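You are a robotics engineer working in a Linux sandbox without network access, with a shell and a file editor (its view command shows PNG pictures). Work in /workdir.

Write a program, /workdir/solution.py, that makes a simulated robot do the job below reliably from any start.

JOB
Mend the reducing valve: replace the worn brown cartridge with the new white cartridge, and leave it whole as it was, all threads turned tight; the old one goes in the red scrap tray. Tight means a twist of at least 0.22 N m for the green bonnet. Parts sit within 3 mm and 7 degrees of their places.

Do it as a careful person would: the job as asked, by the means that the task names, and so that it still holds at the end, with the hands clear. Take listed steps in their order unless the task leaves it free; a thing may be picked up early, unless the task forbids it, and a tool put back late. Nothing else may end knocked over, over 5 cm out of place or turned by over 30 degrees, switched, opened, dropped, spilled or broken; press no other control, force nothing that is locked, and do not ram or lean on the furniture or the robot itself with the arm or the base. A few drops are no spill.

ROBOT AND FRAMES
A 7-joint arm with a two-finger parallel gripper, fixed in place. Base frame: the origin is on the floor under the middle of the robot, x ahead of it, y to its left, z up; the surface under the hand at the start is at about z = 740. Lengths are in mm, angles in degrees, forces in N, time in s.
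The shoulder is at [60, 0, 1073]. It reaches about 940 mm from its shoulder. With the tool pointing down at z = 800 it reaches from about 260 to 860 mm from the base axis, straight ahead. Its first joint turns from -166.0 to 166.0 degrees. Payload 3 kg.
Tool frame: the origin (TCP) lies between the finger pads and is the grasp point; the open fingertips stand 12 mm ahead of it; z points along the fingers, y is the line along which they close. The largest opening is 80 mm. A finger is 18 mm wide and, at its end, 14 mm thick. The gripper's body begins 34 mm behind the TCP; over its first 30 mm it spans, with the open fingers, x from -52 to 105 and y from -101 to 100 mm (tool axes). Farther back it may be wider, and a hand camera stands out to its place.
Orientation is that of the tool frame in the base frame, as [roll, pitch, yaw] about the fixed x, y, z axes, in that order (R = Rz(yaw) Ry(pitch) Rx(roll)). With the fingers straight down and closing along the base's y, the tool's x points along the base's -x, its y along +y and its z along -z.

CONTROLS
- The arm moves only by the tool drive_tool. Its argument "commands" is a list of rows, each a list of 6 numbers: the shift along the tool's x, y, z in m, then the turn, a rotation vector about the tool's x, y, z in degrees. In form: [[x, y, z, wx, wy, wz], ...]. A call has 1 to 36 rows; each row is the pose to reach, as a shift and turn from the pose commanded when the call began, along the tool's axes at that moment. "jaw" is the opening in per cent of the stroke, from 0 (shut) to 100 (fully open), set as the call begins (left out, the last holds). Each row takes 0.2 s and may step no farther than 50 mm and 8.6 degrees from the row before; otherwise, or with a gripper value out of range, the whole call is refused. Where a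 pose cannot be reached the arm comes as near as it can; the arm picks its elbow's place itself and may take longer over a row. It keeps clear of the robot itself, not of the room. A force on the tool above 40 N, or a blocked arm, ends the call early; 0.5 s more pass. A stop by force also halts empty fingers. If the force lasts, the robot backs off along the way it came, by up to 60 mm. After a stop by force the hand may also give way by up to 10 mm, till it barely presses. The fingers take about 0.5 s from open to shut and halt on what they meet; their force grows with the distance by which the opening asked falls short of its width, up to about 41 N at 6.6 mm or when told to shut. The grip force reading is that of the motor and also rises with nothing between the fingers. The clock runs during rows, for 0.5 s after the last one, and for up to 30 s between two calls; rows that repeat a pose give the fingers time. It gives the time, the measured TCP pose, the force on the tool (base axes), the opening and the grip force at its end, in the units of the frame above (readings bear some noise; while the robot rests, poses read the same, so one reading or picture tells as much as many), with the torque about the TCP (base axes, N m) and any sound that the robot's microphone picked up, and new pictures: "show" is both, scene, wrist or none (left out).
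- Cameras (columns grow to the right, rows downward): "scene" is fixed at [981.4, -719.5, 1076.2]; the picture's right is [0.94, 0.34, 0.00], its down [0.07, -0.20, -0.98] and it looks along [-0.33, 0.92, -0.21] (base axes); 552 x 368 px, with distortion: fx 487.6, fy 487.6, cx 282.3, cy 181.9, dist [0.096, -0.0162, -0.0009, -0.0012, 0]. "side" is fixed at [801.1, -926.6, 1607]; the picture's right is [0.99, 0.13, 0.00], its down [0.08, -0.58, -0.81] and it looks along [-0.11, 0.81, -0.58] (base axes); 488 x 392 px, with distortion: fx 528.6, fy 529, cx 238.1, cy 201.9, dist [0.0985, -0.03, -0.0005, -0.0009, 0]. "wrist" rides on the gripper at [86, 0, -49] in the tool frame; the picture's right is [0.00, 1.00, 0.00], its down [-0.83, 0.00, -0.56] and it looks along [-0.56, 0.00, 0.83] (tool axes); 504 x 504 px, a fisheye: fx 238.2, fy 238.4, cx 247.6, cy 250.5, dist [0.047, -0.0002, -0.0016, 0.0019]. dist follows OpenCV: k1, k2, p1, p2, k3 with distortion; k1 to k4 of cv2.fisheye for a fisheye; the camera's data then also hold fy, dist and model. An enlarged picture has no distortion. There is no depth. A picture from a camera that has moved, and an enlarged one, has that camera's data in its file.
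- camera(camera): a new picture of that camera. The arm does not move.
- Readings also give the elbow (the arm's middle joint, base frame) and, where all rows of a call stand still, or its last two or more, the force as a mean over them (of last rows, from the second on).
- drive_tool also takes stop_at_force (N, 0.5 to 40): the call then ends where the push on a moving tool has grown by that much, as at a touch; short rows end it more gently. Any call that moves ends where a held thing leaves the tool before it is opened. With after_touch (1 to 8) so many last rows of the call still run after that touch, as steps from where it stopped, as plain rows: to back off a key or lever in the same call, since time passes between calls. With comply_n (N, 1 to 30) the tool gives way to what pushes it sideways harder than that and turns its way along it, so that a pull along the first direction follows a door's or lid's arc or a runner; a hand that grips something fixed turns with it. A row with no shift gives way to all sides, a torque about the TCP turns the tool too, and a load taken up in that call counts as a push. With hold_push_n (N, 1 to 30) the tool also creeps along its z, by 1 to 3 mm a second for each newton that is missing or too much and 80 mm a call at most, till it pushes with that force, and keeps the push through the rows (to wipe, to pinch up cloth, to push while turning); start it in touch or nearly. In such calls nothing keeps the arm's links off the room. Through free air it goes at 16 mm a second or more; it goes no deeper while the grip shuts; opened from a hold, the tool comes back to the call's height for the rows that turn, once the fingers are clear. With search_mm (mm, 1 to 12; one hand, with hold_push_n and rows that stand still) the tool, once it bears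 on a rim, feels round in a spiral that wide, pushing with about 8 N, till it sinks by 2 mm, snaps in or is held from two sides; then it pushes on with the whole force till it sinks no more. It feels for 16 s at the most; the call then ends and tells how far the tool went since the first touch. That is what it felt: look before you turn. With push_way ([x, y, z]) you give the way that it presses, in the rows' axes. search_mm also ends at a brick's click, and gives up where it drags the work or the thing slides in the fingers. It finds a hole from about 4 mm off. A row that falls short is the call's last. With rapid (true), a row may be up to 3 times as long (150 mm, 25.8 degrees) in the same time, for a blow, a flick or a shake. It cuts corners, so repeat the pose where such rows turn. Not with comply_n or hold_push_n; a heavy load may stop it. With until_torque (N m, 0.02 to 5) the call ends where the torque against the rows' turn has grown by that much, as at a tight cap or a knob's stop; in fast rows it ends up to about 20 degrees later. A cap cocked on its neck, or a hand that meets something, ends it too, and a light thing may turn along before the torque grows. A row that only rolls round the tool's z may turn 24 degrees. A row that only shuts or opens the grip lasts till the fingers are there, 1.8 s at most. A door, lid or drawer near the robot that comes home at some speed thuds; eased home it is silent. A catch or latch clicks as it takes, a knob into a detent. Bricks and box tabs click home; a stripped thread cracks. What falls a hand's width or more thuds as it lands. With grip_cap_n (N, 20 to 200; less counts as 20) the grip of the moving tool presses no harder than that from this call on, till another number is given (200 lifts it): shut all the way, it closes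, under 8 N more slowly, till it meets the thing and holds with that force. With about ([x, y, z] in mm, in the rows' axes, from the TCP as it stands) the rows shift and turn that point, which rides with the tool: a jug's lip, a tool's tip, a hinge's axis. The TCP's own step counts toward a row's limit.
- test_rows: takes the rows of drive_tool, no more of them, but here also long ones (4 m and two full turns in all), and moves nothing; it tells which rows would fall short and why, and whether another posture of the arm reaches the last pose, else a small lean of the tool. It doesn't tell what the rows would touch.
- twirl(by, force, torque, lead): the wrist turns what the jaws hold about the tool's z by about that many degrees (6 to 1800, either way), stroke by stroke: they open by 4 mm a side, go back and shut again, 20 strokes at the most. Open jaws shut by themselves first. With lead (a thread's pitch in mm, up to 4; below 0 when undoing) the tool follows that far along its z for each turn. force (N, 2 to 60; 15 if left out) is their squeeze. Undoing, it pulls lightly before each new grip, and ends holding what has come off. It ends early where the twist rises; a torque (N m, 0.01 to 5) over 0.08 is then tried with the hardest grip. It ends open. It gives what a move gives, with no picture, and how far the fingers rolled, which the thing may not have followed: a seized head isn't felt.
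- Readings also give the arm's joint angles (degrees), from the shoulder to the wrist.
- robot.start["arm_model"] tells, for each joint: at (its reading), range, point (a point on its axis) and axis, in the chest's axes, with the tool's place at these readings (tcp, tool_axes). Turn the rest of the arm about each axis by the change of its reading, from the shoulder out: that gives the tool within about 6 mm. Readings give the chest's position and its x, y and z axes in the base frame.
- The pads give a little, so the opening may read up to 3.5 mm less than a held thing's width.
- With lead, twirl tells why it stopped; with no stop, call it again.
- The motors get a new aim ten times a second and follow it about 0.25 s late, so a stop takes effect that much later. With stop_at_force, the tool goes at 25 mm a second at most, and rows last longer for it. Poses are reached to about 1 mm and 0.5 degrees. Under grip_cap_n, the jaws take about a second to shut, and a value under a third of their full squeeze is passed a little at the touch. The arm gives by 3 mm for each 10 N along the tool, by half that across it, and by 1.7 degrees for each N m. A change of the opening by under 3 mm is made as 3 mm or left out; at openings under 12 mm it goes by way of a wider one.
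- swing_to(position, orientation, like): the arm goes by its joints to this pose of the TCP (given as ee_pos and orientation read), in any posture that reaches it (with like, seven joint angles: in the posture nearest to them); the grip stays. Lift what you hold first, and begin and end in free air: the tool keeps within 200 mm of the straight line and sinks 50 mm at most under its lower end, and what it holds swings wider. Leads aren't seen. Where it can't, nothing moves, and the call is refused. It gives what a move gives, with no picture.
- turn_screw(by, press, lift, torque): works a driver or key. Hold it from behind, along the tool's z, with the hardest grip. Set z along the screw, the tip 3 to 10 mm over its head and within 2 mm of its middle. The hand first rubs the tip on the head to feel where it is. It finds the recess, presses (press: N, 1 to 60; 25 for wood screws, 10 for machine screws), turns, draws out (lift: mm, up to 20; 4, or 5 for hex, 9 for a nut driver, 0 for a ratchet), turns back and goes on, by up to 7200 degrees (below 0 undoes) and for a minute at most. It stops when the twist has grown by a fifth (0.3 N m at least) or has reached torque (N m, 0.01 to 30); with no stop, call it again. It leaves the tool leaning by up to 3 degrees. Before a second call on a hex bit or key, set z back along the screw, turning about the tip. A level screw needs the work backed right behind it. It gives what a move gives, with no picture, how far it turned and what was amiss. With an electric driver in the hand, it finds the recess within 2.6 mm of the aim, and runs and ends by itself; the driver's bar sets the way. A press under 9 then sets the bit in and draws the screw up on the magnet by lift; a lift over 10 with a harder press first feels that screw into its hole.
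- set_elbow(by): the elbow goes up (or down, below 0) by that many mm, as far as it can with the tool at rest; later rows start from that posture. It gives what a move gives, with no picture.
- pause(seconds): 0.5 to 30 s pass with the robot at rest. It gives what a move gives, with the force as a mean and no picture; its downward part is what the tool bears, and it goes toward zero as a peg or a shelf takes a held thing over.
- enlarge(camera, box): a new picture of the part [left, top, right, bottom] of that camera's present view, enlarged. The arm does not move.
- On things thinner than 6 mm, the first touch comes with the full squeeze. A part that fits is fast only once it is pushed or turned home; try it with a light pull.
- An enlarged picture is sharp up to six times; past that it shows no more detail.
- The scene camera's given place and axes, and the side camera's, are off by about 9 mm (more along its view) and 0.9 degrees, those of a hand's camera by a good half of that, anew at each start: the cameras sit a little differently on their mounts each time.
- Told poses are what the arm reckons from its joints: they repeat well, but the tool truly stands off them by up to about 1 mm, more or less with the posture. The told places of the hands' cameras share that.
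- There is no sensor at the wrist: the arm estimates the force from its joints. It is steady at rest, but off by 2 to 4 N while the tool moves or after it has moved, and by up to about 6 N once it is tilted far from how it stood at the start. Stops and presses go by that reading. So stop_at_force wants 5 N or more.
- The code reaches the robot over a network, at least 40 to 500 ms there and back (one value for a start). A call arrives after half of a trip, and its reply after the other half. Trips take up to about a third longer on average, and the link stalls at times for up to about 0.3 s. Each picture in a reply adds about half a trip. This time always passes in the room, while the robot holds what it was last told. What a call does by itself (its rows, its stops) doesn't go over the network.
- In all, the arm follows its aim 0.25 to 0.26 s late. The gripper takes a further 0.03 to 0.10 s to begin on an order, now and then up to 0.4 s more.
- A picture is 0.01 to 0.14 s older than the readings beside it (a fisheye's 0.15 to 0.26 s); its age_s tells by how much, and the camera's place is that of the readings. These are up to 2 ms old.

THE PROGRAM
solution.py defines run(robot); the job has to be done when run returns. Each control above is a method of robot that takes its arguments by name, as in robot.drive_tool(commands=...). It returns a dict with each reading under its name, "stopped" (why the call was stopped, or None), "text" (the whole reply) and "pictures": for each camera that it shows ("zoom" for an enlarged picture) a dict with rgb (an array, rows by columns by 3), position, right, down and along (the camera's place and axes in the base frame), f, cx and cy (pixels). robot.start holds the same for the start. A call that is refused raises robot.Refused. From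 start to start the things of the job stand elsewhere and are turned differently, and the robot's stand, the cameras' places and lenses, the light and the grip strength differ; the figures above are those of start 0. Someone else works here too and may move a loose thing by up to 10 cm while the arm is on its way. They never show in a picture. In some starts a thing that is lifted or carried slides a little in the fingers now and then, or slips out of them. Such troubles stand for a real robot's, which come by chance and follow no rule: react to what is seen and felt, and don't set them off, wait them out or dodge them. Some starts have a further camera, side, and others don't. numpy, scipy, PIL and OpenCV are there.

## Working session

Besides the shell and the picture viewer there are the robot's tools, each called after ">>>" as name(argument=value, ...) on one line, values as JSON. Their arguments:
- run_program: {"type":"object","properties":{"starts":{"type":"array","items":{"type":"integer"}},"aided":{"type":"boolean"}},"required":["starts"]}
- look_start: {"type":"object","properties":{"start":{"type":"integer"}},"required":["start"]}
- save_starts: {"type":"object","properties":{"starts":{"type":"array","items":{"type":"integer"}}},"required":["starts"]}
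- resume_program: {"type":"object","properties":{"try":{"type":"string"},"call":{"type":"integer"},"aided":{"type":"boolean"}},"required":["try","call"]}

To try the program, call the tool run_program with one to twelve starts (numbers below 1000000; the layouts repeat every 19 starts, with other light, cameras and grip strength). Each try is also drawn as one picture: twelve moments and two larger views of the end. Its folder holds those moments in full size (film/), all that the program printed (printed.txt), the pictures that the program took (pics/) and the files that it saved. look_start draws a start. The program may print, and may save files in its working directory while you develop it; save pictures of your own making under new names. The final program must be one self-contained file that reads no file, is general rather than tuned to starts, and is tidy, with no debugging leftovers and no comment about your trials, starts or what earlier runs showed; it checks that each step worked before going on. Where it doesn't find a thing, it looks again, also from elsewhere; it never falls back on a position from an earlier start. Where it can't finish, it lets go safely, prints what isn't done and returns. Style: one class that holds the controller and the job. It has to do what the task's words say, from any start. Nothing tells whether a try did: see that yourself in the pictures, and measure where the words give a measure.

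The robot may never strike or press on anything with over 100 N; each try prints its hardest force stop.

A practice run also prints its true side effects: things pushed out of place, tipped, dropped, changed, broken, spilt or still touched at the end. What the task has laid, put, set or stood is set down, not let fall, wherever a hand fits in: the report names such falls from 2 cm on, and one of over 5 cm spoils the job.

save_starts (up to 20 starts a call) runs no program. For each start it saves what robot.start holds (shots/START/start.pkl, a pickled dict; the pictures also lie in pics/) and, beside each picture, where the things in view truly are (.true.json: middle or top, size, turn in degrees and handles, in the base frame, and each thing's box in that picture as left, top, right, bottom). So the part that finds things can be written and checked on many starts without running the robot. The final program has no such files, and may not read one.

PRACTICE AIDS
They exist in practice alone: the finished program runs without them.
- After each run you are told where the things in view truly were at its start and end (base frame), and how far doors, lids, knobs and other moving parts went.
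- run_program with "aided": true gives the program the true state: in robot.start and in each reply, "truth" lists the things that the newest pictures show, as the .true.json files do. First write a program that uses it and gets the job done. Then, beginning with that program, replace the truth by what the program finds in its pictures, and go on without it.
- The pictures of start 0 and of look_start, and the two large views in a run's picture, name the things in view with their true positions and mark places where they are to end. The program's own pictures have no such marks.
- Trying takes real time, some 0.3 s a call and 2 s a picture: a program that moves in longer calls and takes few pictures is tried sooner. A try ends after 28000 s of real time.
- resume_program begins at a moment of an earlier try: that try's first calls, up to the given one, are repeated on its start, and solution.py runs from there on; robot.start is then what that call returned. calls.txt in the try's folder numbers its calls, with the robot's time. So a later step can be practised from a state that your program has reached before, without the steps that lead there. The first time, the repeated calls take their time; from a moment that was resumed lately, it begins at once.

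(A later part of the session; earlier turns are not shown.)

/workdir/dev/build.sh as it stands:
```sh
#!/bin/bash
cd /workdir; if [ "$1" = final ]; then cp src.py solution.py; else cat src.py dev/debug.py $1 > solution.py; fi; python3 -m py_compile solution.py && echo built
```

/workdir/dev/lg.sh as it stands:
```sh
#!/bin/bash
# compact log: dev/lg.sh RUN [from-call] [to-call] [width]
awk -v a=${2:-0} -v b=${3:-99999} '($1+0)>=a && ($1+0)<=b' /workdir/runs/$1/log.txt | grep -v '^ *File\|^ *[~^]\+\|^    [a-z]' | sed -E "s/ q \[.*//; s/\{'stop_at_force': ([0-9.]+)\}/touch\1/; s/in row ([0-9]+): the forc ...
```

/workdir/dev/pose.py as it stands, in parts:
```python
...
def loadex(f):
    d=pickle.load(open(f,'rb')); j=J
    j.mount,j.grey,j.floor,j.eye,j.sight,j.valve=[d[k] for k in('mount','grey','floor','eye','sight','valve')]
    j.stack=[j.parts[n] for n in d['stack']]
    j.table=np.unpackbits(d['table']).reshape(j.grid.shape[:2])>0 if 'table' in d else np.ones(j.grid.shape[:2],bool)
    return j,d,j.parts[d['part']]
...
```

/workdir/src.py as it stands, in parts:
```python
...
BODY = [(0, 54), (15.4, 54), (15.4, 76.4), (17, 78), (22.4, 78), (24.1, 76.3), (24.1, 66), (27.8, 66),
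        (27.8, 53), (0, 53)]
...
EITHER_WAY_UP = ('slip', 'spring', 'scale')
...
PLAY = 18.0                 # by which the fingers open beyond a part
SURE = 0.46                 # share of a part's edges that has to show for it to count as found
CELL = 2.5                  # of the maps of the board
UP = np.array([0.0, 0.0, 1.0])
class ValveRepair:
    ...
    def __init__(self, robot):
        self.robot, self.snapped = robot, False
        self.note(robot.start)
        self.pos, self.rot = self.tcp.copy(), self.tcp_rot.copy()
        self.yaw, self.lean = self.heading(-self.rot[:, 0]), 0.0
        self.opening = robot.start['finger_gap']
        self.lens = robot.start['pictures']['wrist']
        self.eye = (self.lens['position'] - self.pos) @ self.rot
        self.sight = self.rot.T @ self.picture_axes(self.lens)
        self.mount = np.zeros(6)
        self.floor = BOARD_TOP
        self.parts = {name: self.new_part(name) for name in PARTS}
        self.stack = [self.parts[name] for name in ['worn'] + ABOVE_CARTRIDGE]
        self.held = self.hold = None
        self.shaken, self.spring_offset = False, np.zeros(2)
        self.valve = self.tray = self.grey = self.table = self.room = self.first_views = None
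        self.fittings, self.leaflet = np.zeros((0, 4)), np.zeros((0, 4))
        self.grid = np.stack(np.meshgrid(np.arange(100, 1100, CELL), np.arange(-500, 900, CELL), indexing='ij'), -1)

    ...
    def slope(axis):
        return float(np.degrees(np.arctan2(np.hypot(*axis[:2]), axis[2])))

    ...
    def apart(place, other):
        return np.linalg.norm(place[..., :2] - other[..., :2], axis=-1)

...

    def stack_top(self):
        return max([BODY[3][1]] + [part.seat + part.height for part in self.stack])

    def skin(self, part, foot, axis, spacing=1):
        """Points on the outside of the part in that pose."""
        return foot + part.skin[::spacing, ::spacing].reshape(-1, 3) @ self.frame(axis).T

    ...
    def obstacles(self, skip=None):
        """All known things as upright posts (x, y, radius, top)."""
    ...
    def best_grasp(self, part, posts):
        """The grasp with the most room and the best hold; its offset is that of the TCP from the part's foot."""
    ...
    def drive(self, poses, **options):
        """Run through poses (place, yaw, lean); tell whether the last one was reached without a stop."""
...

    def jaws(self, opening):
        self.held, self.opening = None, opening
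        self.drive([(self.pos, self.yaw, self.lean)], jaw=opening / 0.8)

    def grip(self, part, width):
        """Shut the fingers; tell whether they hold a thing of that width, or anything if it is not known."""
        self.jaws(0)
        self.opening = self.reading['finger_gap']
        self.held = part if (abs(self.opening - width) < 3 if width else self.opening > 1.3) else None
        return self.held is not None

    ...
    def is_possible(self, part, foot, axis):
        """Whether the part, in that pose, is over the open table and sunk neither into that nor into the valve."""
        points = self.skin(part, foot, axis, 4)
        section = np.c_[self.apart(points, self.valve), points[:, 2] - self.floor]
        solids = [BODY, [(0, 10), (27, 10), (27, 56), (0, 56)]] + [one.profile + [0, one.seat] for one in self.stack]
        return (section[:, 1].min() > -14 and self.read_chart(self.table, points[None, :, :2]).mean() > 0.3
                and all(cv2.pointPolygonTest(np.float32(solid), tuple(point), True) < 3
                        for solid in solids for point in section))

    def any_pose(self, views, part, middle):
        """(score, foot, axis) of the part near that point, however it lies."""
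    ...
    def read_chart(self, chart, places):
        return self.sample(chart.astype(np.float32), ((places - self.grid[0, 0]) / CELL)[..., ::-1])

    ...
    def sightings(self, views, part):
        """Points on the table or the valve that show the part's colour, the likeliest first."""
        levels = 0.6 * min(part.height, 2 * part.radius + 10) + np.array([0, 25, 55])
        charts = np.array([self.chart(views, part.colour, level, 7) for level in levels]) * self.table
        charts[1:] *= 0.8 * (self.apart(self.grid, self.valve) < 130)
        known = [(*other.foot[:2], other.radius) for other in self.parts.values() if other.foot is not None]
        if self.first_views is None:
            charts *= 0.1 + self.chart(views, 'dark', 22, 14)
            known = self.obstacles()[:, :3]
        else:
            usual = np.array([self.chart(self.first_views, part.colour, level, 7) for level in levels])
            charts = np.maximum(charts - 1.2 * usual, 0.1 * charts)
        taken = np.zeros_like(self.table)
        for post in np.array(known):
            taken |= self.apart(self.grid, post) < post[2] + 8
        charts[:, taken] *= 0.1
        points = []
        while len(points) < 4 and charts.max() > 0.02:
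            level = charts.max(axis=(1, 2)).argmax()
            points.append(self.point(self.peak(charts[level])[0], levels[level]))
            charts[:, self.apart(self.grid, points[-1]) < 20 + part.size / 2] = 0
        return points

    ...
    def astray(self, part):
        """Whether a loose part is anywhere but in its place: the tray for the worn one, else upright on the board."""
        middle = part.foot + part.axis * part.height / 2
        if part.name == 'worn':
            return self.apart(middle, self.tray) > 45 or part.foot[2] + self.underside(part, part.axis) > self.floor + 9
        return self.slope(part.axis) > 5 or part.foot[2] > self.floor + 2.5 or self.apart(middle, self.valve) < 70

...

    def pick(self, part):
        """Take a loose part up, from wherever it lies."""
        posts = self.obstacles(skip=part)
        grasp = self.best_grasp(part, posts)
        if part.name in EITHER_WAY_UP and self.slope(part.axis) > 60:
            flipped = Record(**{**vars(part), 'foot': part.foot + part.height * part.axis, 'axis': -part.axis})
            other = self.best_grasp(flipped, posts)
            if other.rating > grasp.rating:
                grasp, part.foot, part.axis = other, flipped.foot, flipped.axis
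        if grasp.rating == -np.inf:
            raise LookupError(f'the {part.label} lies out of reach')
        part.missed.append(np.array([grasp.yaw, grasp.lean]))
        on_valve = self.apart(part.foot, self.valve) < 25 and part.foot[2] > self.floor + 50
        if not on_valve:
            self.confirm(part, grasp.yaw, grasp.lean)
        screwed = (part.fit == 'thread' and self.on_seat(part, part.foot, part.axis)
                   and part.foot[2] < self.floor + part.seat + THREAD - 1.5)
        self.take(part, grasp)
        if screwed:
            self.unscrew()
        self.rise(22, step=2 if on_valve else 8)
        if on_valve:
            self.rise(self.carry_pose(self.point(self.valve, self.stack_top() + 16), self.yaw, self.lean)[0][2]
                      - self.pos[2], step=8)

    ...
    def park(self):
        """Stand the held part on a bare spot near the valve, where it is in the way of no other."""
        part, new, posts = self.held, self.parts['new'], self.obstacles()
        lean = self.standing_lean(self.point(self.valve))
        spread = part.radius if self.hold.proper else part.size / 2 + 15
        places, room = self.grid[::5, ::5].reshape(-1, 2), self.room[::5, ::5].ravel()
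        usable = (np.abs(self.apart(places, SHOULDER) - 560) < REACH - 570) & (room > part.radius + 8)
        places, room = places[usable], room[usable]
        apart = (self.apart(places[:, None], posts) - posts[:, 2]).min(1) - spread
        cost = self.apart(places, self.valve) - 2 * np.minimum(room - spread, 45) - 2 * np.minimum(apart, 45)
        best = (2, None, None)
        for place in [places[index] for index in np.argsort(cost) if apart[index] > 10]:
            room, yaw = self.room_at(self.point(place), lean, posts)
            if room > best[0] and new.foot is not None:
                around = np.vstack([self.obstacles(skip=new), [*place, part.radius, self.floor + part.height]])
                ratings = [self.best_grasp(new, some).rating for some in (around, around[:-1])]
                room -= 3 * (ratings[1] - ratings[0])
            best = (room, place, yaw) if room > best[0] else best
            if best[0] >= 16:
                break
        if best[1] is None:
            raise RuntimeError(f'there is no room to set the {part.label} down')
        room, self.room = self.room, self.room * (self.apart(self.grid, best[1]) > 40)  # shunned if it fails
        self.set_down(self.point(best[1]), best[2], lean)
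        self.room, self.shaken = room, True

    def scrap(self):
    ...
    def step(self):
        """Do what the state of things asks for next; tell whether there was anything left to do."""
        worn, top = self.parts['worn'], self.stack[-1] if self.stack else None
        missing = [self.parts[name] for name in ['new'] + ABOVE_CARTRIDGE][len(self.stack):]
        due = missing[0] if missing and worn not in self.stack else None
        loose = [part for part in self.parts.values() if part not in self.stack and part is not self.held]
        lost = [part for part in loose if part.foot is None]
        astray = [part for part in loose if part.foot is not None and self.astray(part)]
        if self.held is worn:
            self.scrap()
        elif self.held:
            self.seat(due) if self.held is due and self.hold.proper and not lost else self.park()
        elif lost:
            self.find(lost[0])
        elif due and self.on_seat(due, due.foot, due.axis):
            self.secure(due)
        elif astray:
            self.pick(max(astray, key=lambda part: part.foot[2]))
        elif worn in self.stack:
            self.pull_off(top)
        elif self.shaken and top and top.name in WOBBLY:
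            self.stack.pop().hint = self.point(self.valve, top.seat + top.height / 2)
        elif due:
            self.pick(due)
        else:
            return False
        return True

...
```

```bash
cd /workdir; dev/lg.sh 032_start60 341 455 200 | head -50; ls runs/032_start60/*.jpg | sed -n 20,60p | tr '\n' ' '; echo; dev/lg.sh 032_start68 119 200 200 | head -40
```

```text
341 838 DROP spring [728.5 140.9] foot 0 d 152 lean -50
345 849 FIND spring
345 849 EXAMINE spring [724.3 149.2 766.4]
351 860 pose spring at [724.3 149.2 766.4] -> [737.9 192. 759.4] slope 89 head -92 score 0.53 true [737. 175. 744.] tilt 90 ERR [ 0.3 -0.6 3.2] cpu 9.3
351 860 PICK spring
353 884 locate spring 1 [739.3 191.4 759.4] shift [ 1.3 -0.6 -0. ] score 0.50 true [737. 175. 744.] tilt 90 ERR [ 1.7 -1.2 3.2]
353 884 take spring [738.7 174.1 778.1] rating -23.1 room 5.9 yaw 178 lean -20 w 33.1 open 43 sq 0 pr 0
358 900 drive touch7.0 15 [738.8, 174.0, 782.8] [179.9, -19.5, -1.9] F [-1.2, 0.8, 0.2] M [0.09, -0.25, -0.04] gap 42.9 0.1 r15 
360 904 !! in pick RuntimeError the fingers missed the spring
360 904 FIND spring
360 904 EXAMINE spring [738.7 173.8 759.9]
366 913 pose spring at [738.7 173.8 759.9] -> [738.2 157.1 759.9] slope 88 head 92 score 0.42 true [737. 175. 744.] tilt 90 ERR [ 0.5 -0.4 3.7] cpu 9.3
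366 913 SURVEY
373 937 sightings spring [587.5 192.5 824.5] [730. 172.5 769.5] [542.5 840. 769.5] [600. 240. 769.5] true [737. 175. 744.] tilt 90
373 937 EXAMINE spring [587.5 192.5 824.5]
379 950 pose spring at [587.5 192.5 824.5] -> [587.5 192.5 824.5] slope 0 head 0 score 0.00 true [737. 175. 744.] tilt 90 ERR [-149.5 17.5 80.5] cpu 9.3
379 950 MEASURE_VALVE
379 950 locate body 3 [585.5 191.6 749.3] shift [ 0.1 -0.5 0.4] score 0.56 true [585. 192. 749.] tilt 0 ERR [ 0.5 -0.4 0.3]
379 950 EXAMINE spring [730. 172.5 769.5]
385 970 pose spring at [730. 172.5 769.5] -> [737.9 192.6 758.5] slope 86 head -90 score 0.44 true [737. 175. 744.] tilt 90 ERR [0.7 0.1 2.3] cpu 8.8
385 970 EXAMINE spring [585.4 192. 852.4]
391 987 pose spring at [585.4 192. 852.4] -> [583.2 195. 838.9] slope 2 head 13 score 0.12 true [737. 175. 744.] tilt 90 ERR [-153.3 20.1 94.5] cpu 9.0
391 987 MEASURE_VALVE
391 987 locate body 3 [585.4 191.5 749.1] shift [-0.1 -0.1 0.2] score 0.63 true [585. 192. 749.] tilt 0 ERR [ 0.4 -0.5 0.1]
391 987 EXAMINE spring [542.5 840. 769.5]
397 1009 pose spring at [542.5 840. 769.5] -> [515. 830.8 745.1] slope 49 head 47 score 0.10 true [737. 175. 744.] tilt 90 ERR [-212.9 665.6 -8.2] cpu 8.3
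397 1009 EXAMINE spring [600. 240. 769.5]
403 1030 pose spring at [600. 240. 769.5] -> [604. 262.4 797.9] slope 74 head -120 score 0.17 true [737. 175. 744.] tilt 90 ERR [-141.4 72.8 42.1] cpu 9.1
403 1030 SURVEY
410 1055 sightings spring [455. 802.5 769.5] [732.5 177.5 769.5] [567.5 815. 769.5] [582.5 190. 824.5] true [737. 175. 744.] tilt 90
410 1055 EXAMINE spring [455. 802.5 769.5]
416 1071 pose spring at [455. 802.5 769.5] -> [492.5 845.9 764.3] slope 80 head -136 score 0.15 true [737. 175. 744.] tilt 90 ERR [-256.9 658.9 8.3] cpu 8.1
416 1071 EXAMINE spring [732.5 177.5 769.5]
422 1094 pose spring at [732.5 177.5 769.5] -> [737.3 156.6 759.2] slope 89 head 88 score 0.44 true [737. 175. 744.] tilt 90 ERR [ 0.9 -0.9 3. ] cpu 8.9
422 1094 EXAMINE spring [585.4 191.5 852.4]
428 1112 pose spring at [585.4 191.5 852.4] -> [582.9 194.5 832.8] slope 10 head 107 score 0.19 true [737. 175. 744.] tilt 90 ERR [-155. 22.6 86.6] cpu 8.4
428 1112 MEASURE_VALVE
428 1112 locate body 3 [585.4 191.8 749.1] shift [0. 0.3 0.2] score 0.59 true [585. 192. 749.] tilt 0 ERR [ 0.4 -0.2 0.1]
428 1112 EXAMINE spring [567.5 815. 769.5]
434 1133 pose spring at [567.5 815. 769.5] -> [578.1 794.3 771.1] slope 37 head -113 score 0.10 true [737. 175. 744.] tilt 90 ERR [-163. 609.6 19.8] cpu 8.4
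434 1133 EXAMINE spring [582.5 190. 824.5]
440 1153 pose spring at [582.5 190. 824.5] -> [582.5 190. 824.5] slope 0 head 0 score 0.00 true [737. 175. 744.] tilt 90 ERR [-154.5 15. 80.5] cpu 8.6
440 1153 MEASURE_VALVE
440 1153 locate body 3 [585.6 191.6 749.1] shift [ 0.2 -0.1 0.2] score 0.58 true [585. 192. 749.] tilt 0 ERR [ 0.6 -0.4 0.1]
440 1153 PICK spring
442 1175 locate spring 1 [739.4 191.7 760.1] shift [ 0.9 0. -0. ] score 0.50 true [737. 175. 744.] tilt 90 ERR [ 1.8 -0.9 3. ]
442 1175 take spring [738.8 173.9 777.8] rating -29.4 room 5.7 yaw 178 lean -20 w 33.1 open 42 sq 0 pr 0
447 1191 drive touch7.0 15 [738.0, 174.0, 782.9] [179.9, -19.5, -2.1] F [-1.2, 1.2, -0.5] M [0.04, -0.34, -0.12] gap 42.2 0.2 r14 
449 1195 !! in pick RuntimeError the fingers missed the spring
449 1195 FIND spring
runs/032_start60/f194_spring.jpg runs/032_start60/f207_pose_spring.jpg runs/032_start60/f209_spring.jpg runs/032_start60/f224_pose_spring.jpg runs/032_start60/f226_spring.jpg runs/032_start60/f242_pose_spring.jpg runs/032_start60/f244_spring.jpg runs/032_start60/f255_spring.jpg runs/032_start60/f257_body.jpg runs/032_start60/f270_slip.jpg runs/032_start60/f272_body.jpg runs/032_start60/f286_worn.jpg runs/032_start60/f292_new.jpg runs/032_start60/f299_body.jpg runs/032_start60/f300_hold_new.jpg runs/032_start60/f310_pose_new.jpg runs/032_start60/f315_slip.jpg runs/032_start60/f323_body.jpg runs/032_start60/f324_hold_slip.jpg runs/032_start60/f333_body.jpg runs/032_start60/f333_pose_slip.jpg runs/032_start60/f335_spring.jpg runs/032_start60/f351_pose_spring.jpg runs/032_start60/f353_spring.jpg runs/032_start60/f366_pose_spring.jpg runs/032_start60/f379_body.jpg runs/032_start60/f379_pose_spring.jpg runs/032_start60/f385_pose_spring.jpg runs/032_start60/f391_body.jpg runs/032_start60/f391_pose_spring.jpg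 runs/032_start60/f397_pose_spring.jpg runs/032_start60/f403_pose_spring.jpg runs/032_start60/f416_pose_spring.jpg runs/032_start60/f422_pose_spring.jpg runs/032_start60/f428_body.jpg runs/032_start60/f428_pose_spring.jpg runs/032_start60/f434_pose_spring.jpg runs/032_start60/f440_body.jpg runs/032_start60/f440_pose_spring.jpg runs/032_start60/f442_spring.jpg runs/032_start60/f455_pose_spring.jpg 
119 267 DROP spring [615.2 162. ] foot 0 d 99 lean 42
123 277 FIND spring
123 277 EXAMINE spring [613.7 153.9 766.4]
129 288 pose spring at [613.7 153.9 766.4] -> [658.1 145.9 783.9] slope 72 head -140 score 0.19 true [543. 139. 735.] tilt 90 (old) ERR [102.2 -3.8 37.3] cpu 9.4
129 288 SURVEY
136 312 sightings spring [687.5 170. 824.5] [807.5 310. 769.5] [755. 245. 824.5] [722.5 192.5 769.5] true [543. 139. 735.] tilt 90
136 312 EXAMINE spring [687.5 170. 824.5]
142 326 pose spring at [687.5 170. 824.5] -> [694.2 162.6 824. ] slope 6 head -66 score 0.16 true [543. 139. 735.] tilt 90 ERR [151.9 22. 87.8] cpu 9.1
142 326 EXAMINE spring [807.5 310. 769.5]
148 346 pose spring at [807.5 310. 769.5] -> [788.3 297.9 763.2] slope 39 head -108 score 0.38 true [543. 139. 735.] tilt 90 ERR [241.8 148.4 20.5] cpu 9.1
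148 346 EXAMINE spring [711.8 182.1 852.4]
154 365 pose spring at [711.8 182.1 852.4] -> [714.4 175.9 859. ] slope 4 head -25 score 0.12 true [543. 139. 735.] tilt 90 ERR [172.5 36.4 123.2] cpu 8.8
154 365 MEASURE_VALVE
154 365 locate body 3 [710.9 181.9 748.9] shift [-0.8 -0.3 -0. ] score 0.71 true [712. 182. 749.] tilt 0 ERR [-1.1 -0.1 -0.1]
154 365 EXAMINE spring [755. 245. 824.5]
160 383 pose spring at [755. 245. 824.5] -> [765.4 243.2 830.7] slope 33 head -117 score 0.26 true [543. 139. 735.] tilt 90 ERR [218. 95.6 89.1] cpu 8.8
160 383 EXAMINE spring [722.5 192.5 769.5]
166 401 pose spring at [722.5 192.5 769.5] -> [722.5 192.5 769.5] slope 0 head 0 score 0.00 true [543. 139. 735.] tilt 90 ERR [179.5 53.5 34.5] cpu 9.0
166 401 SURVEY
173 426 sightings spring [992.5 370. 769.5] [772.5 255. 824.5] [540. 147.5 769.5] [752.5 300. 824.5] true [543. 139. 735.] tilt 90
173 426 EXAMINE spring [992.5 370. 769.5]
179 442 pose spring at [992.5 370. 769.5] -> [984.8 386. 764.6] slope 67 head -173 score 0.09 true [543. 139. 735.] tilt 90 ERR [425.8 245.2 18.4] cpu 7.1
179 442 EXAMINE spring [772.5 255. 824.5]
185 458 pose spring at [772.5 255. 824.5] -> [787.4 299.9 756.8] slope 32 head -93 score 0.51 true [543. 139. 735.] tilt 90 ERR [243.9 151.5 15.3] cpu 9.1
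185 458 PICK spring
187 472 locate spring 1 [787.6 297.6 756.8] shift [ 0.2 -2.2 0. ] score 0.59 true [543. 139. 735.] tilt 90 ERR [244. 149.3 15.3]
187 472 take spring [786.7 282.2 790.3] rating -3.9 room 2.3 yaw 87 lean 0 w 23.4 open 31 sq 1 pr 0
192 484 grip spring False 27.5 29.2 F [-1.2, 0.4, 2.9] off [ 0.1 -0.2 0.4]
194 488 !! in pick RuntimeError the fingers missed the spring
194 488 FIND spring
194 488 EXAMINE spring [787. 288.3 771.6]
200 500 pose spring at [787. 288.3 771.6] -> [773.3 289.2 753.7] slope 29 head -12 score 0.42 true [543. 139. 735.] tilt 90 ERR [238.6 148.4 12.8] cpu 9.1
200 500 SURVEY
```

```bash
cd /workdir; python3 - <<'E'
import cv2,numpy as np
a=cv2.imread('runs/032_start60/f351_pose_spring.jpg'); b=cv2.imread('runs/032_start68/f185_pose_spring.jpg')
cv2.imwrite('/tmp/a.png',np.vstack([a,b]))
E
ls runs/032_start68/s1*.pkl; ls runs/032_start68/pics | sed -n 18,40p | tr '\n' ' '
```

```text
runs/032_start68/s136_spring.pkl
runs/032_start68/s173_spring.pkl
016_zoom.png 018_zoom.json 018_zoom.png 025_zoom.json 025_zoom.png 027_zoom.json 027_zoom.png 030_zoom.json 030_zoom.png 033_zoom.json 033_zoom.png 049_zoom.json 049_zoom.png 052_zoom.json 052_zoom.png 068_zoom.json 068_zoom.png 071_zoom.json 071_zoom.png 124_zoom.json 124_zoom.png 127_zoom.json 127_zoom.png 
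```

View /tmp/a.png

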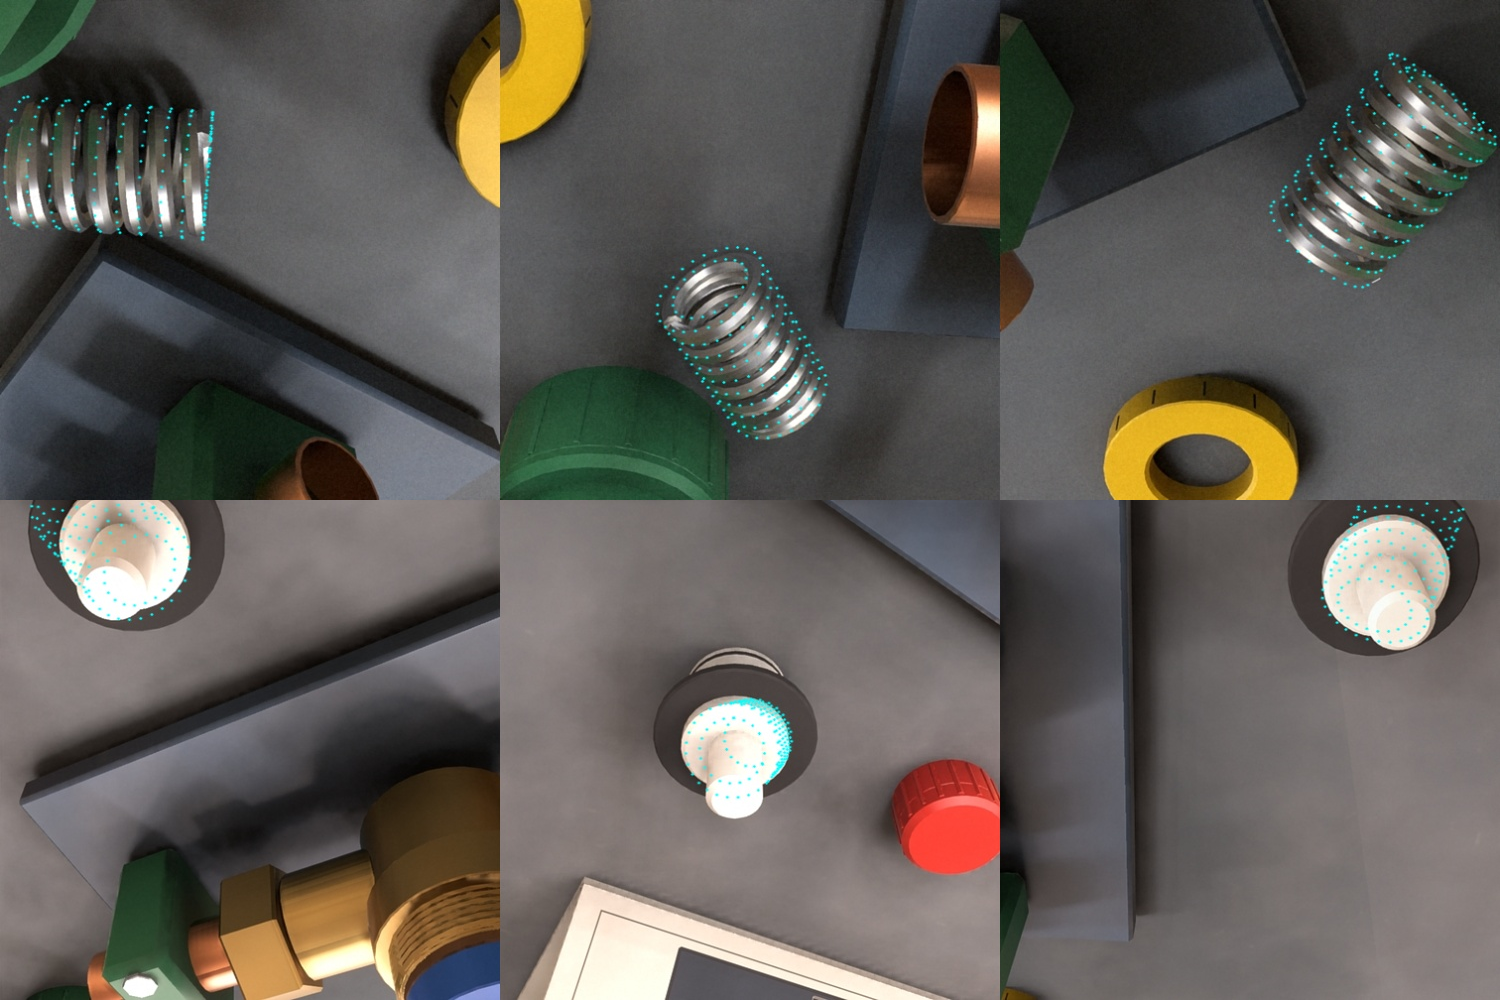

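```bash
cd /workdir; grep -h " take " runs/02[89]*/log.txt runs/032*/log.txt | grep -v spring | sed -E 's/.*take ([a-z]+).*rating ([-0-9.]+).*/\2 \1/' | sort -n | head -12 | tr '\n' ';'; echo; grep -h " grip " runs/02[89]*/log.txt runs/03*/log.txt | awk '$7+0<20' | cut -c1-120 | head -30
```

```text
-1.5 bonnet;-1.5 bonnet;-1.5 bonnet;3.1 bonnet;6.5 bonnet;7.4 new;8.2 new;8.2 new;8.4 new;8.4 new;8.6 new;8.8 new;
158  392  grip spring True 21.6 1.8 F [1.7, 5.3, 8.5] off [0. 0. 0.] q [34.7, 38.2, 6.4, 110.3, -6.9, 31.8, 50.0]
```

```bash
cd /workdir; grep -h -A3 "'jaw': 0.0} 1" runs/02[89]*/log.txt runs/03*/log.txt | sed -E 's/ +/ /g' | cut -c1-200 | head -40; cat dev/pose.py | head -40
```

```text
 30 65 drive {'jaw': 0.0} 1 [708.1, 204.8, 916.9] [179.9, 0.0, -117.6] F [2.0, 1.0, -0.3] M [0.02, 0.28, 0.14] gap 33.2 34.2 ['heard: pop']
 30 65 grip knob True 33.2 34.2 F [2.0, 1.0, -0.3] off [ 0. -0.6 0.4] q [27.0, 32.9, -11.1, 95.6, 7.6, 52.3, -49.4]
 30 65 holds [-0.5 0. 13.9] [ 0. 0. -1.] lean 0 True
 32 70 PARK
--
312 646 drive {'jaw': 0.0} 1 [708.9, 204.9, 892.4] [179.9, -0.2, -12.2] F [0.6, 0.7, -0.1] M [-0.03, 0.29, 0.02] gap 43.2 33.3 in row 1: the force on the tool passed its limit at 40 N (the readi []
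312 646 grip bonnet True 43.2 33.3 F [0.6, 0.7, -0.1] off [0. 0. 0.] q [-25.7, 51.0, 54.8, 93.3, -46.7, 61.1, -124.7]
313 649 drive {'until_torque': 0.45999999999999996} 12 [709.4, 204.9, 891.1] [179.9, -0.1, 137.5] F [-0.5, -0.6, 0.3] M [0.27, 0.16, -0.28] gap 43.2 33.9 []
313 649 stroke -210 True F [-0.5, -0.6, 0.3] M [0.27, 0.16, -0.28] off [ 0.5 0. -0.1]
--
336 705 drive {'jaw': 0.0} 1 [709.1, 204.6, 884.9] [179.6, -0.1, -12.7] F [-0.4, 1.1, -0.2] M [-0.07, 0.22, -0.11] gap 43.2 33.8 in row 1: the force on the tool passed its limit at 40 N (the readi []
336 705 grip bonnet True 43.2 33.8 F [-0.4, 1.1, -0.2] off [0. 0. 0.] q [-25.4, 51.7, 54.4, 93.1, -47.3, 61.0, -123.9]
337 707 drive {'until_torque': 0.45999999999999996} 7 [709.3, 204.7, 884.2] [179.6, 0.0, -112.8] F [1.8, 1.9, -0.7] M [-0.02, 0.38, -0.15] gap 43.2 34.5 []
337 707 stroke -100 True F [1.8, 1.9, -0.7] M [-0.02, 0.38, -0.15] off [ 0.2 0.1 -0.1]
--
285 601 drive {'jaw': 0.0} 1 [657.6, 165.6, 892.4] [179.7, -0.2, -14.6] F [-1.5, -2.9, -1.8] M [-0.03, -0.06, 0.16] gap 43.5 35.1 in row 1: the force on the tool passed its limit at 40 N (the readi []
285 601 grip bonnet True 43.5 35.1 F [-1.5, -2.9, -1.8] off [0. 0. 0.] q [-19.2, 31.2, 37.3, 110.6, -26.1, 46.6, -133.1]
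286 604 drive {'until_torque': 0.45999999999999996} 12 [657.5, 166.5, 890.7] [179.7, -0.2, 135.3] F [-0.1, 1.2, -1.7] M [-0.31, -0.05, -0.02] gap 44.8 0.1 []
286 604 stroke -210 True F [-0.1, 1.2, -1.7] M [-0.31, -0.05, -0.02] off [-0.1 0.9 -0.5]
--
310 602 drive {'jaw': 0.0} 1 [585.3, 191.4, 888.4] [179.7, 0.0, -9.7] F [0.4, -2.4, -1.3] M [0.27, -0.19, -0.15] gap 43.2 31.5 in row 1: the force on the tool passed its limit at 40 N (the readi []
310 602 grip bonnet True 43.2 31.5 F [0.4, -2.4, -1.3] off [0. 0. 0.] q [4.9, 17.9, 15.1, 125.2, -8.0, 37.9, -144.6]
311 606 drive {'until_torque': 0.45999999999999996} 12 [584.7, 191.7, 887.5] [-179.9, 0.0, 140.0] F [-2.3, -2.8, -0.6] M [0.27, -0.01, 0.04] gap 43.7 30.7 []
311 606 stroke -210 True F [-2.3, -2.8, -0.6] M [0.27, -0.01, 0.04] off [-0.6 0.3 0.3]
--
336 786 drive {'jaw': 0.0} 1 [625.9, 161.8, 761.8] [180.0, 0.0, -118.8] F [1.6, 0.2, -0.6] M [-0.1, 0.12, 0.09] gap 32.9 28.9 in row 1: the force on the tool passed its limit at 40 N (the readi []
336 786 grip knob True 32.9 28.9 F [1.6, 0.2, -0.6] off [0. 0. 0.] q [11.3, 37.0, 4.2, 116.6, -5.6, 26.5, -41.4]
336 786 holds [ 0.1 0. 13. ] [ 0. 0. -1.] lean 0 True
337 789 SEAT knob
--
158 392 drive {'jaw': 0.0} 1 [526.7, 408.7, 781.3] [179.7, -0.1, 175.5] F [1.7, 5.3, 8.5] M [0.01, 0.14, -0.08] gap 21.6 1.8 in row 1: the force on the tool passed its limit at 40 N (the readi []
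158 392 grip spring True 21.6 1.8 F [1.7, 5.3, 8.5] off [0. 0. 0.] q [34.7, 38.2, 6.4, 110.3, -6.9, 31.8, 50.0]
158 392 holds [-11.1 -0. 21.8] [ 1. -0. 0.] lean -92 False
159 395 PARK
--
343 689 drive {'jaw': 0.0} 1 [643.7, 221.4, 888.5] [179.7, 0.0, -9.6] F [0.7, -1.4, -1.9] M [-0.02, 0.16, -0.05] gap 43.6 45.0 in row 1: the force on the tool passed its limit at 40 N (the readi []
343 689 grip bonnet True 43.6 45.0 F [0.7, -1.4, -1.9] off [0. 0. 0.] q [-2.7, 28.9, 25.0, 110.0, -17.3, 44.9, -138.4]
344 692 drive {'until_torque': 0.45999999999999996} 12 [644.0, 222.2, 887.0] [179.8, 0.1, 140.4] F [1.8, 1.1, -1.3] M [-0.09, 0.27, -0.13] gap 44.5 0.0 []
344 692 stroke -210 True F [1.8, 1.1, -1.3] M [-0.09, 0.27, -0.13] off [ 0.3 0.8 -0.3]
import sys,glob,pickle,time; sys.path.insert(0,'/workdir'); sys.path.insert(0,'/workdir/dev')
from off import *
J=mk(0)
def loadex(f):
    d=pickle.load(open(f,'rb')); j=J
    j.mount,j.grey,j.floor,j.eye,j.sight,j.valve=[d[k] for k in('mount','grey','floor','eye','sight','valve')]
    j.stack=[j.parts[n] for n in d['stack']]
    j.table=np.unpackbits(d['table']).reshape(j.grid.shape[:2])>0 if 'table' in d else np.ones(j.grid.shape[:2],bool)
    return j,d,j.parts[d['part']]
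def overlay(j,views,part,foot,axis,size=400):
    ims=[]
    for view in views:
        im=view.rgb.copy(); axes=j.frame(axis); P,_=j.outline(view,part,foot,axes)
        if len(P):
            for u in j.project(view,foot+P@axes.T)[::2]: cv2.circle(im,(int(u[0]*16),int(u[1]*16)),12,(0,255,255),-1,cv2.LINE_AA,4)
        ims.append(cv2.resize(im,(size,size),interpolation=cv2.INTER_AREA))
    return np.hstack(ims)
if __name__=='__main__':
    ims=[]
    for f in sum([sorted(glob.glob(a)) for a in sys.argv[1:]],[]):
        j,d,p=loadex(f); t0=time.time(); sc,foot,axis=j.any_pose(d['views'],p,d['middle']); T=d['truth']
        err=foot+axis*p.height/2-T['centre']
        print(f.split('runs/')[-1],'old %.2f new %.2f slope %.0f/%d'%(d['result'][0],sc,j.slope(axis),T['tilt']),'err',err,'off',np.round(np.array(T['centre'])-d['middle']),'t %.1f'%(time.time()-t0),flush=True)
        ims.append(overlay(j,d['views'],p,foot,axis,300))
    if len(ims)%2: ims.append(ims[0]*0)
    cv2.imwrite('/workdir/pics/m.png',np.vstack([np.hstack(ims[i:i+2]) for i in range(0,len(ims),2)][:7])[...,::-1])
```

```bash
cd /workdir; python3 - <<'E'
s=open('src.py').read()
def rep(a,b):
    global s
    assert s.count(a)==1,(s.count(a),a)
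    s=s.replace(a,b)
rep("""    def jaws(self, opening):
        self.held, self.opening = None, opening
        self.drive([(self.pos, self.yaw, self.lean)], jaw=opening / 0.8)
""","""    def jaws(self, opening):
        \"\"\"Move the fingers, anew if a stop by force halts them; tell whether they got through.\"\"\"
        self.held, self.opening = None, opening
        return any(self.drive([(self.pos, self.yaw, self.lean)], jaw=opening / 0.8) for _ in range(3))
""")
rep("""        self.jaws(0)
        self.opening = self.reading['finger_gap']
        self.held = part if (abs(self.opening - width) < 3 if width else self.opening > 1.3) else None
""","""        shut = self.jaws(0)
        self.opening = self.reading['finger_gap']
        self.held = part if shut and (abs(self.opening - width) < 3 if width else self.opening > 1.3) else None
""")
rep('''        """Whether the part, in that pose, is over the open table and sunk neither into that nor into the valve."""
        points = self.skin(part, foot, axis, 4)
        section = np.c_[self.apart(points, self.valve), points[:, 2] - self.floor]
        solids = [BODY, [(0, 10), (27, 10), (27, 56), (0, 56)]] + [one.profile + [0, one.seat] for one in self.stack]
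        return (section[:, 1].min() > -14 and self.read_chart(self.table, points[None, :, :2]).mean() > 0.3
                and all(cv2.pointPolygonTest(np.float32(solid), tuple(point), True) < 3
                        for solid in solids for point in section))
''','''        """Whether the part, in that pose, is over the open table and sunk neither into that nor into other parts."""
        points = self.skin(part, foot, axis, 4)
        solids = [(body, self.point(self.valve), UP) for body in (BODY, [(0, 10), (27, 10), (27, 56), (0, 56)])]
        solids += [(other.profile, self.point(self.valve, other.seat), UP) for other in self.stack]
        solids += [(other.profile, other.foot, other.axis) for other in self.placed() if other is not part]
        for profile, base, way in solids:
            section = zip(np.linalg.norm(np.cross(points - base, way), axis=1), (points - base) @ way)
            if any(cv2.pointPolygonTest(np.float32(profile), point, True) > 3 for point in section):
                return False
        return points[:, 2].min() > self.floor - 14 and self.read_chart(self.table, points[None, :, :2]).mean() > 0.3
''')
rep("""    def stack_top(self):
""","""    def placed(self):
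        \"\"\"The loose parts whose poses are known.\"\"\"
        return [part for part in self.parts.values() if part.foot is not None]

    def stack_top(self):
""")
rep("""for other in self.parts.values() if other.foot is not None]
        if self.first_views""","""for other in self.placed()]
        if self.first_views""")
rep('''    def pick(self, part):
        """Take a loose part up, from wherever it lies."""
        posts = self.obstacles(skip=part)
        grasp = self.best_grasp(part, posts)
        if part.name in EITHER_WAY_UP and self.slope(part.axis) > 60:
            flipped = Record(**{**vars(part), 'foot': part.foot + part.height * part.axis, 'axis': -part.axis})
            other = self.best_grasp(flipped, posts)
            if other.rating > grasp.rating:
                grasp, part.foot, part.axis = other, flipped.foot, flipped.axis
        if grasp.rating == -np.inf:
''','''    def pick(self, part):
        """Take a loose part up, from wherever it lies; a taller one that is in the way is taken first."""
        posts = self.obstacles(skip=part)
        grasp = self.best_grasp(part, posts)
        if part.name in EITHER_WAY_UP and self.slope(part.axis) > 60:
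            flipped = Record(**{**vars(part), 'foot': part.foot + part.height * part.axis, 'axis': -part.axis})
            other = self.best_grasp(flipped, posts)
            if other.rating > grasp.rating:
                grasp, part.foot, part.axis = other, flipped.foot, flipped.axis
        for other in self.placed() if grasp.rating < -10 else ():
            if (other.height > part.size and other.name != 'worn' and self.apart(other.foot, part.foot) < BERTH
                    and self.best_grasp(part, posts[self.apart(posts, other.foot) > 1]).rating > grasp.rating + 10):
                self.crowded = part
                return self.pick(other)
        if grasp.rating == -np.inf:
''')
rep("""        places, room = places[usable], room[usable]
""","""        if self.crowded and self.crowded.foot is not None:
            usable &= self.apart(places, self.crowded.foot) > BERTH
        places, room = places[usable], room[usable]
""")
rep("""        self.room, self.shaken = room, True
""","""        self.room, self.shaken, self.crowded = room, True, None
""")
rep("""        self.held = self.hold = None
""","""        self.held = self.hold = self.crowded = None
""")
rep("""SURE = 0.46 ""","""BERTH = 125.0               # within which a tall part can keep the hand from a low one
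SURE = 0.46 """)
rep("""        astray = [part for part in loose if part.foot is not None and self.astray(part)]
""","""        astray = [part for part in self.placed() if self.astray(part)]
""")
open('src.py','w').write(s)
E
grep -n "\.foot = \|\.foot, " src.py | cut -c1-150; cd dev; python3 - <<'E'
import sys; sys.argv=['x']
from pose import *
j,d,p=loadex('/workdir/runs/032_start68/e185_spring.pkl')
print(j.any_pose(d['views'],p,d['middle']))
j.parts['new'].foot=np.array([788,286,749.]); j.parts['new'].axis=np.array([0,0,1.])
print(j.any_pose(d['views'],p,d['middle']))
E
```

```text
161:        return pos + rot @ self.hold.foot, rot @ self.hold.axis
178:        if self.tray is not None and (skip is None or self.apart(skip.foot, self.tray) > 65):
243:        skin, best = self.skin(part, part.foot, part.axis), Record(rating=-np.inf)
258:                        best = Record(rating=rating, room=room, offset=place - part.foot, yaw=yaw, lean=lean,
395:        part.foot, part.hint = None, self.point(self.pos, part.height / 2)
642:        solids += [(other.profile, other.foot, other.axis) for other in self.placed() if other is not part]
683:            self.hold.foot = self.hold.foot + slide * self.hold.axis
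909:                part.foot, part.axis, part.hint = *best[1:], None
919:            foot, score = self.locate([self.zoom(middle, part.size + 40)], part, part.foot, part.axis)
921:                part.foot, part.hint = None, middle
923:            moved, part.foot = self.apart(foot, part.foot), foot
943:        foot, axis, pos, yaw, lean = part.foot, part.axis, part.foot + grasp.offset, grasp.yaw, grasp.lean
946:        above, part.foot, part.hint = self.pos[2], None, foot + axis * part.height / 2
967:                grasp, part.foot, part.axis = other, flipped.foot, flipped.axis
969:            if (other.height > part.size and other.name != 'worn' and self.apart(other.foot, part.foot) < BERTH
976:        on_valve = self.apart(part.foot, self.valve) < 25 and part.foot[2] > self.floor + 50
979:        screwed = (part.fit == 'thread' and self.on_seat(part, part.foot, part.axis)
994:        part.foot, part.axis = self.point(self.valve, part.seat), UP
1009:            part.foot, part.axis = ground, UP
1173:            part.foot, part.axis = self.point(self.valve, part.seat + over), UP
1179:        part.foot, part.hint = None, None if done else middle
1201:        elif due and self.on_seat(due, due.foot, due.axis):
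(0.5096730342704177, array([787.4, 299.9, 756.8]), array([-0. , -0.5,  0.8]))
(0.25692389415734745, array([772. , 248.6, 823.4]), array([-0.2, -0.4,  0.9]))
```

```bash
cd /workdir; dev/build.sh dev/y3.py; awk 'length>120' src.py
```

```text
built
```

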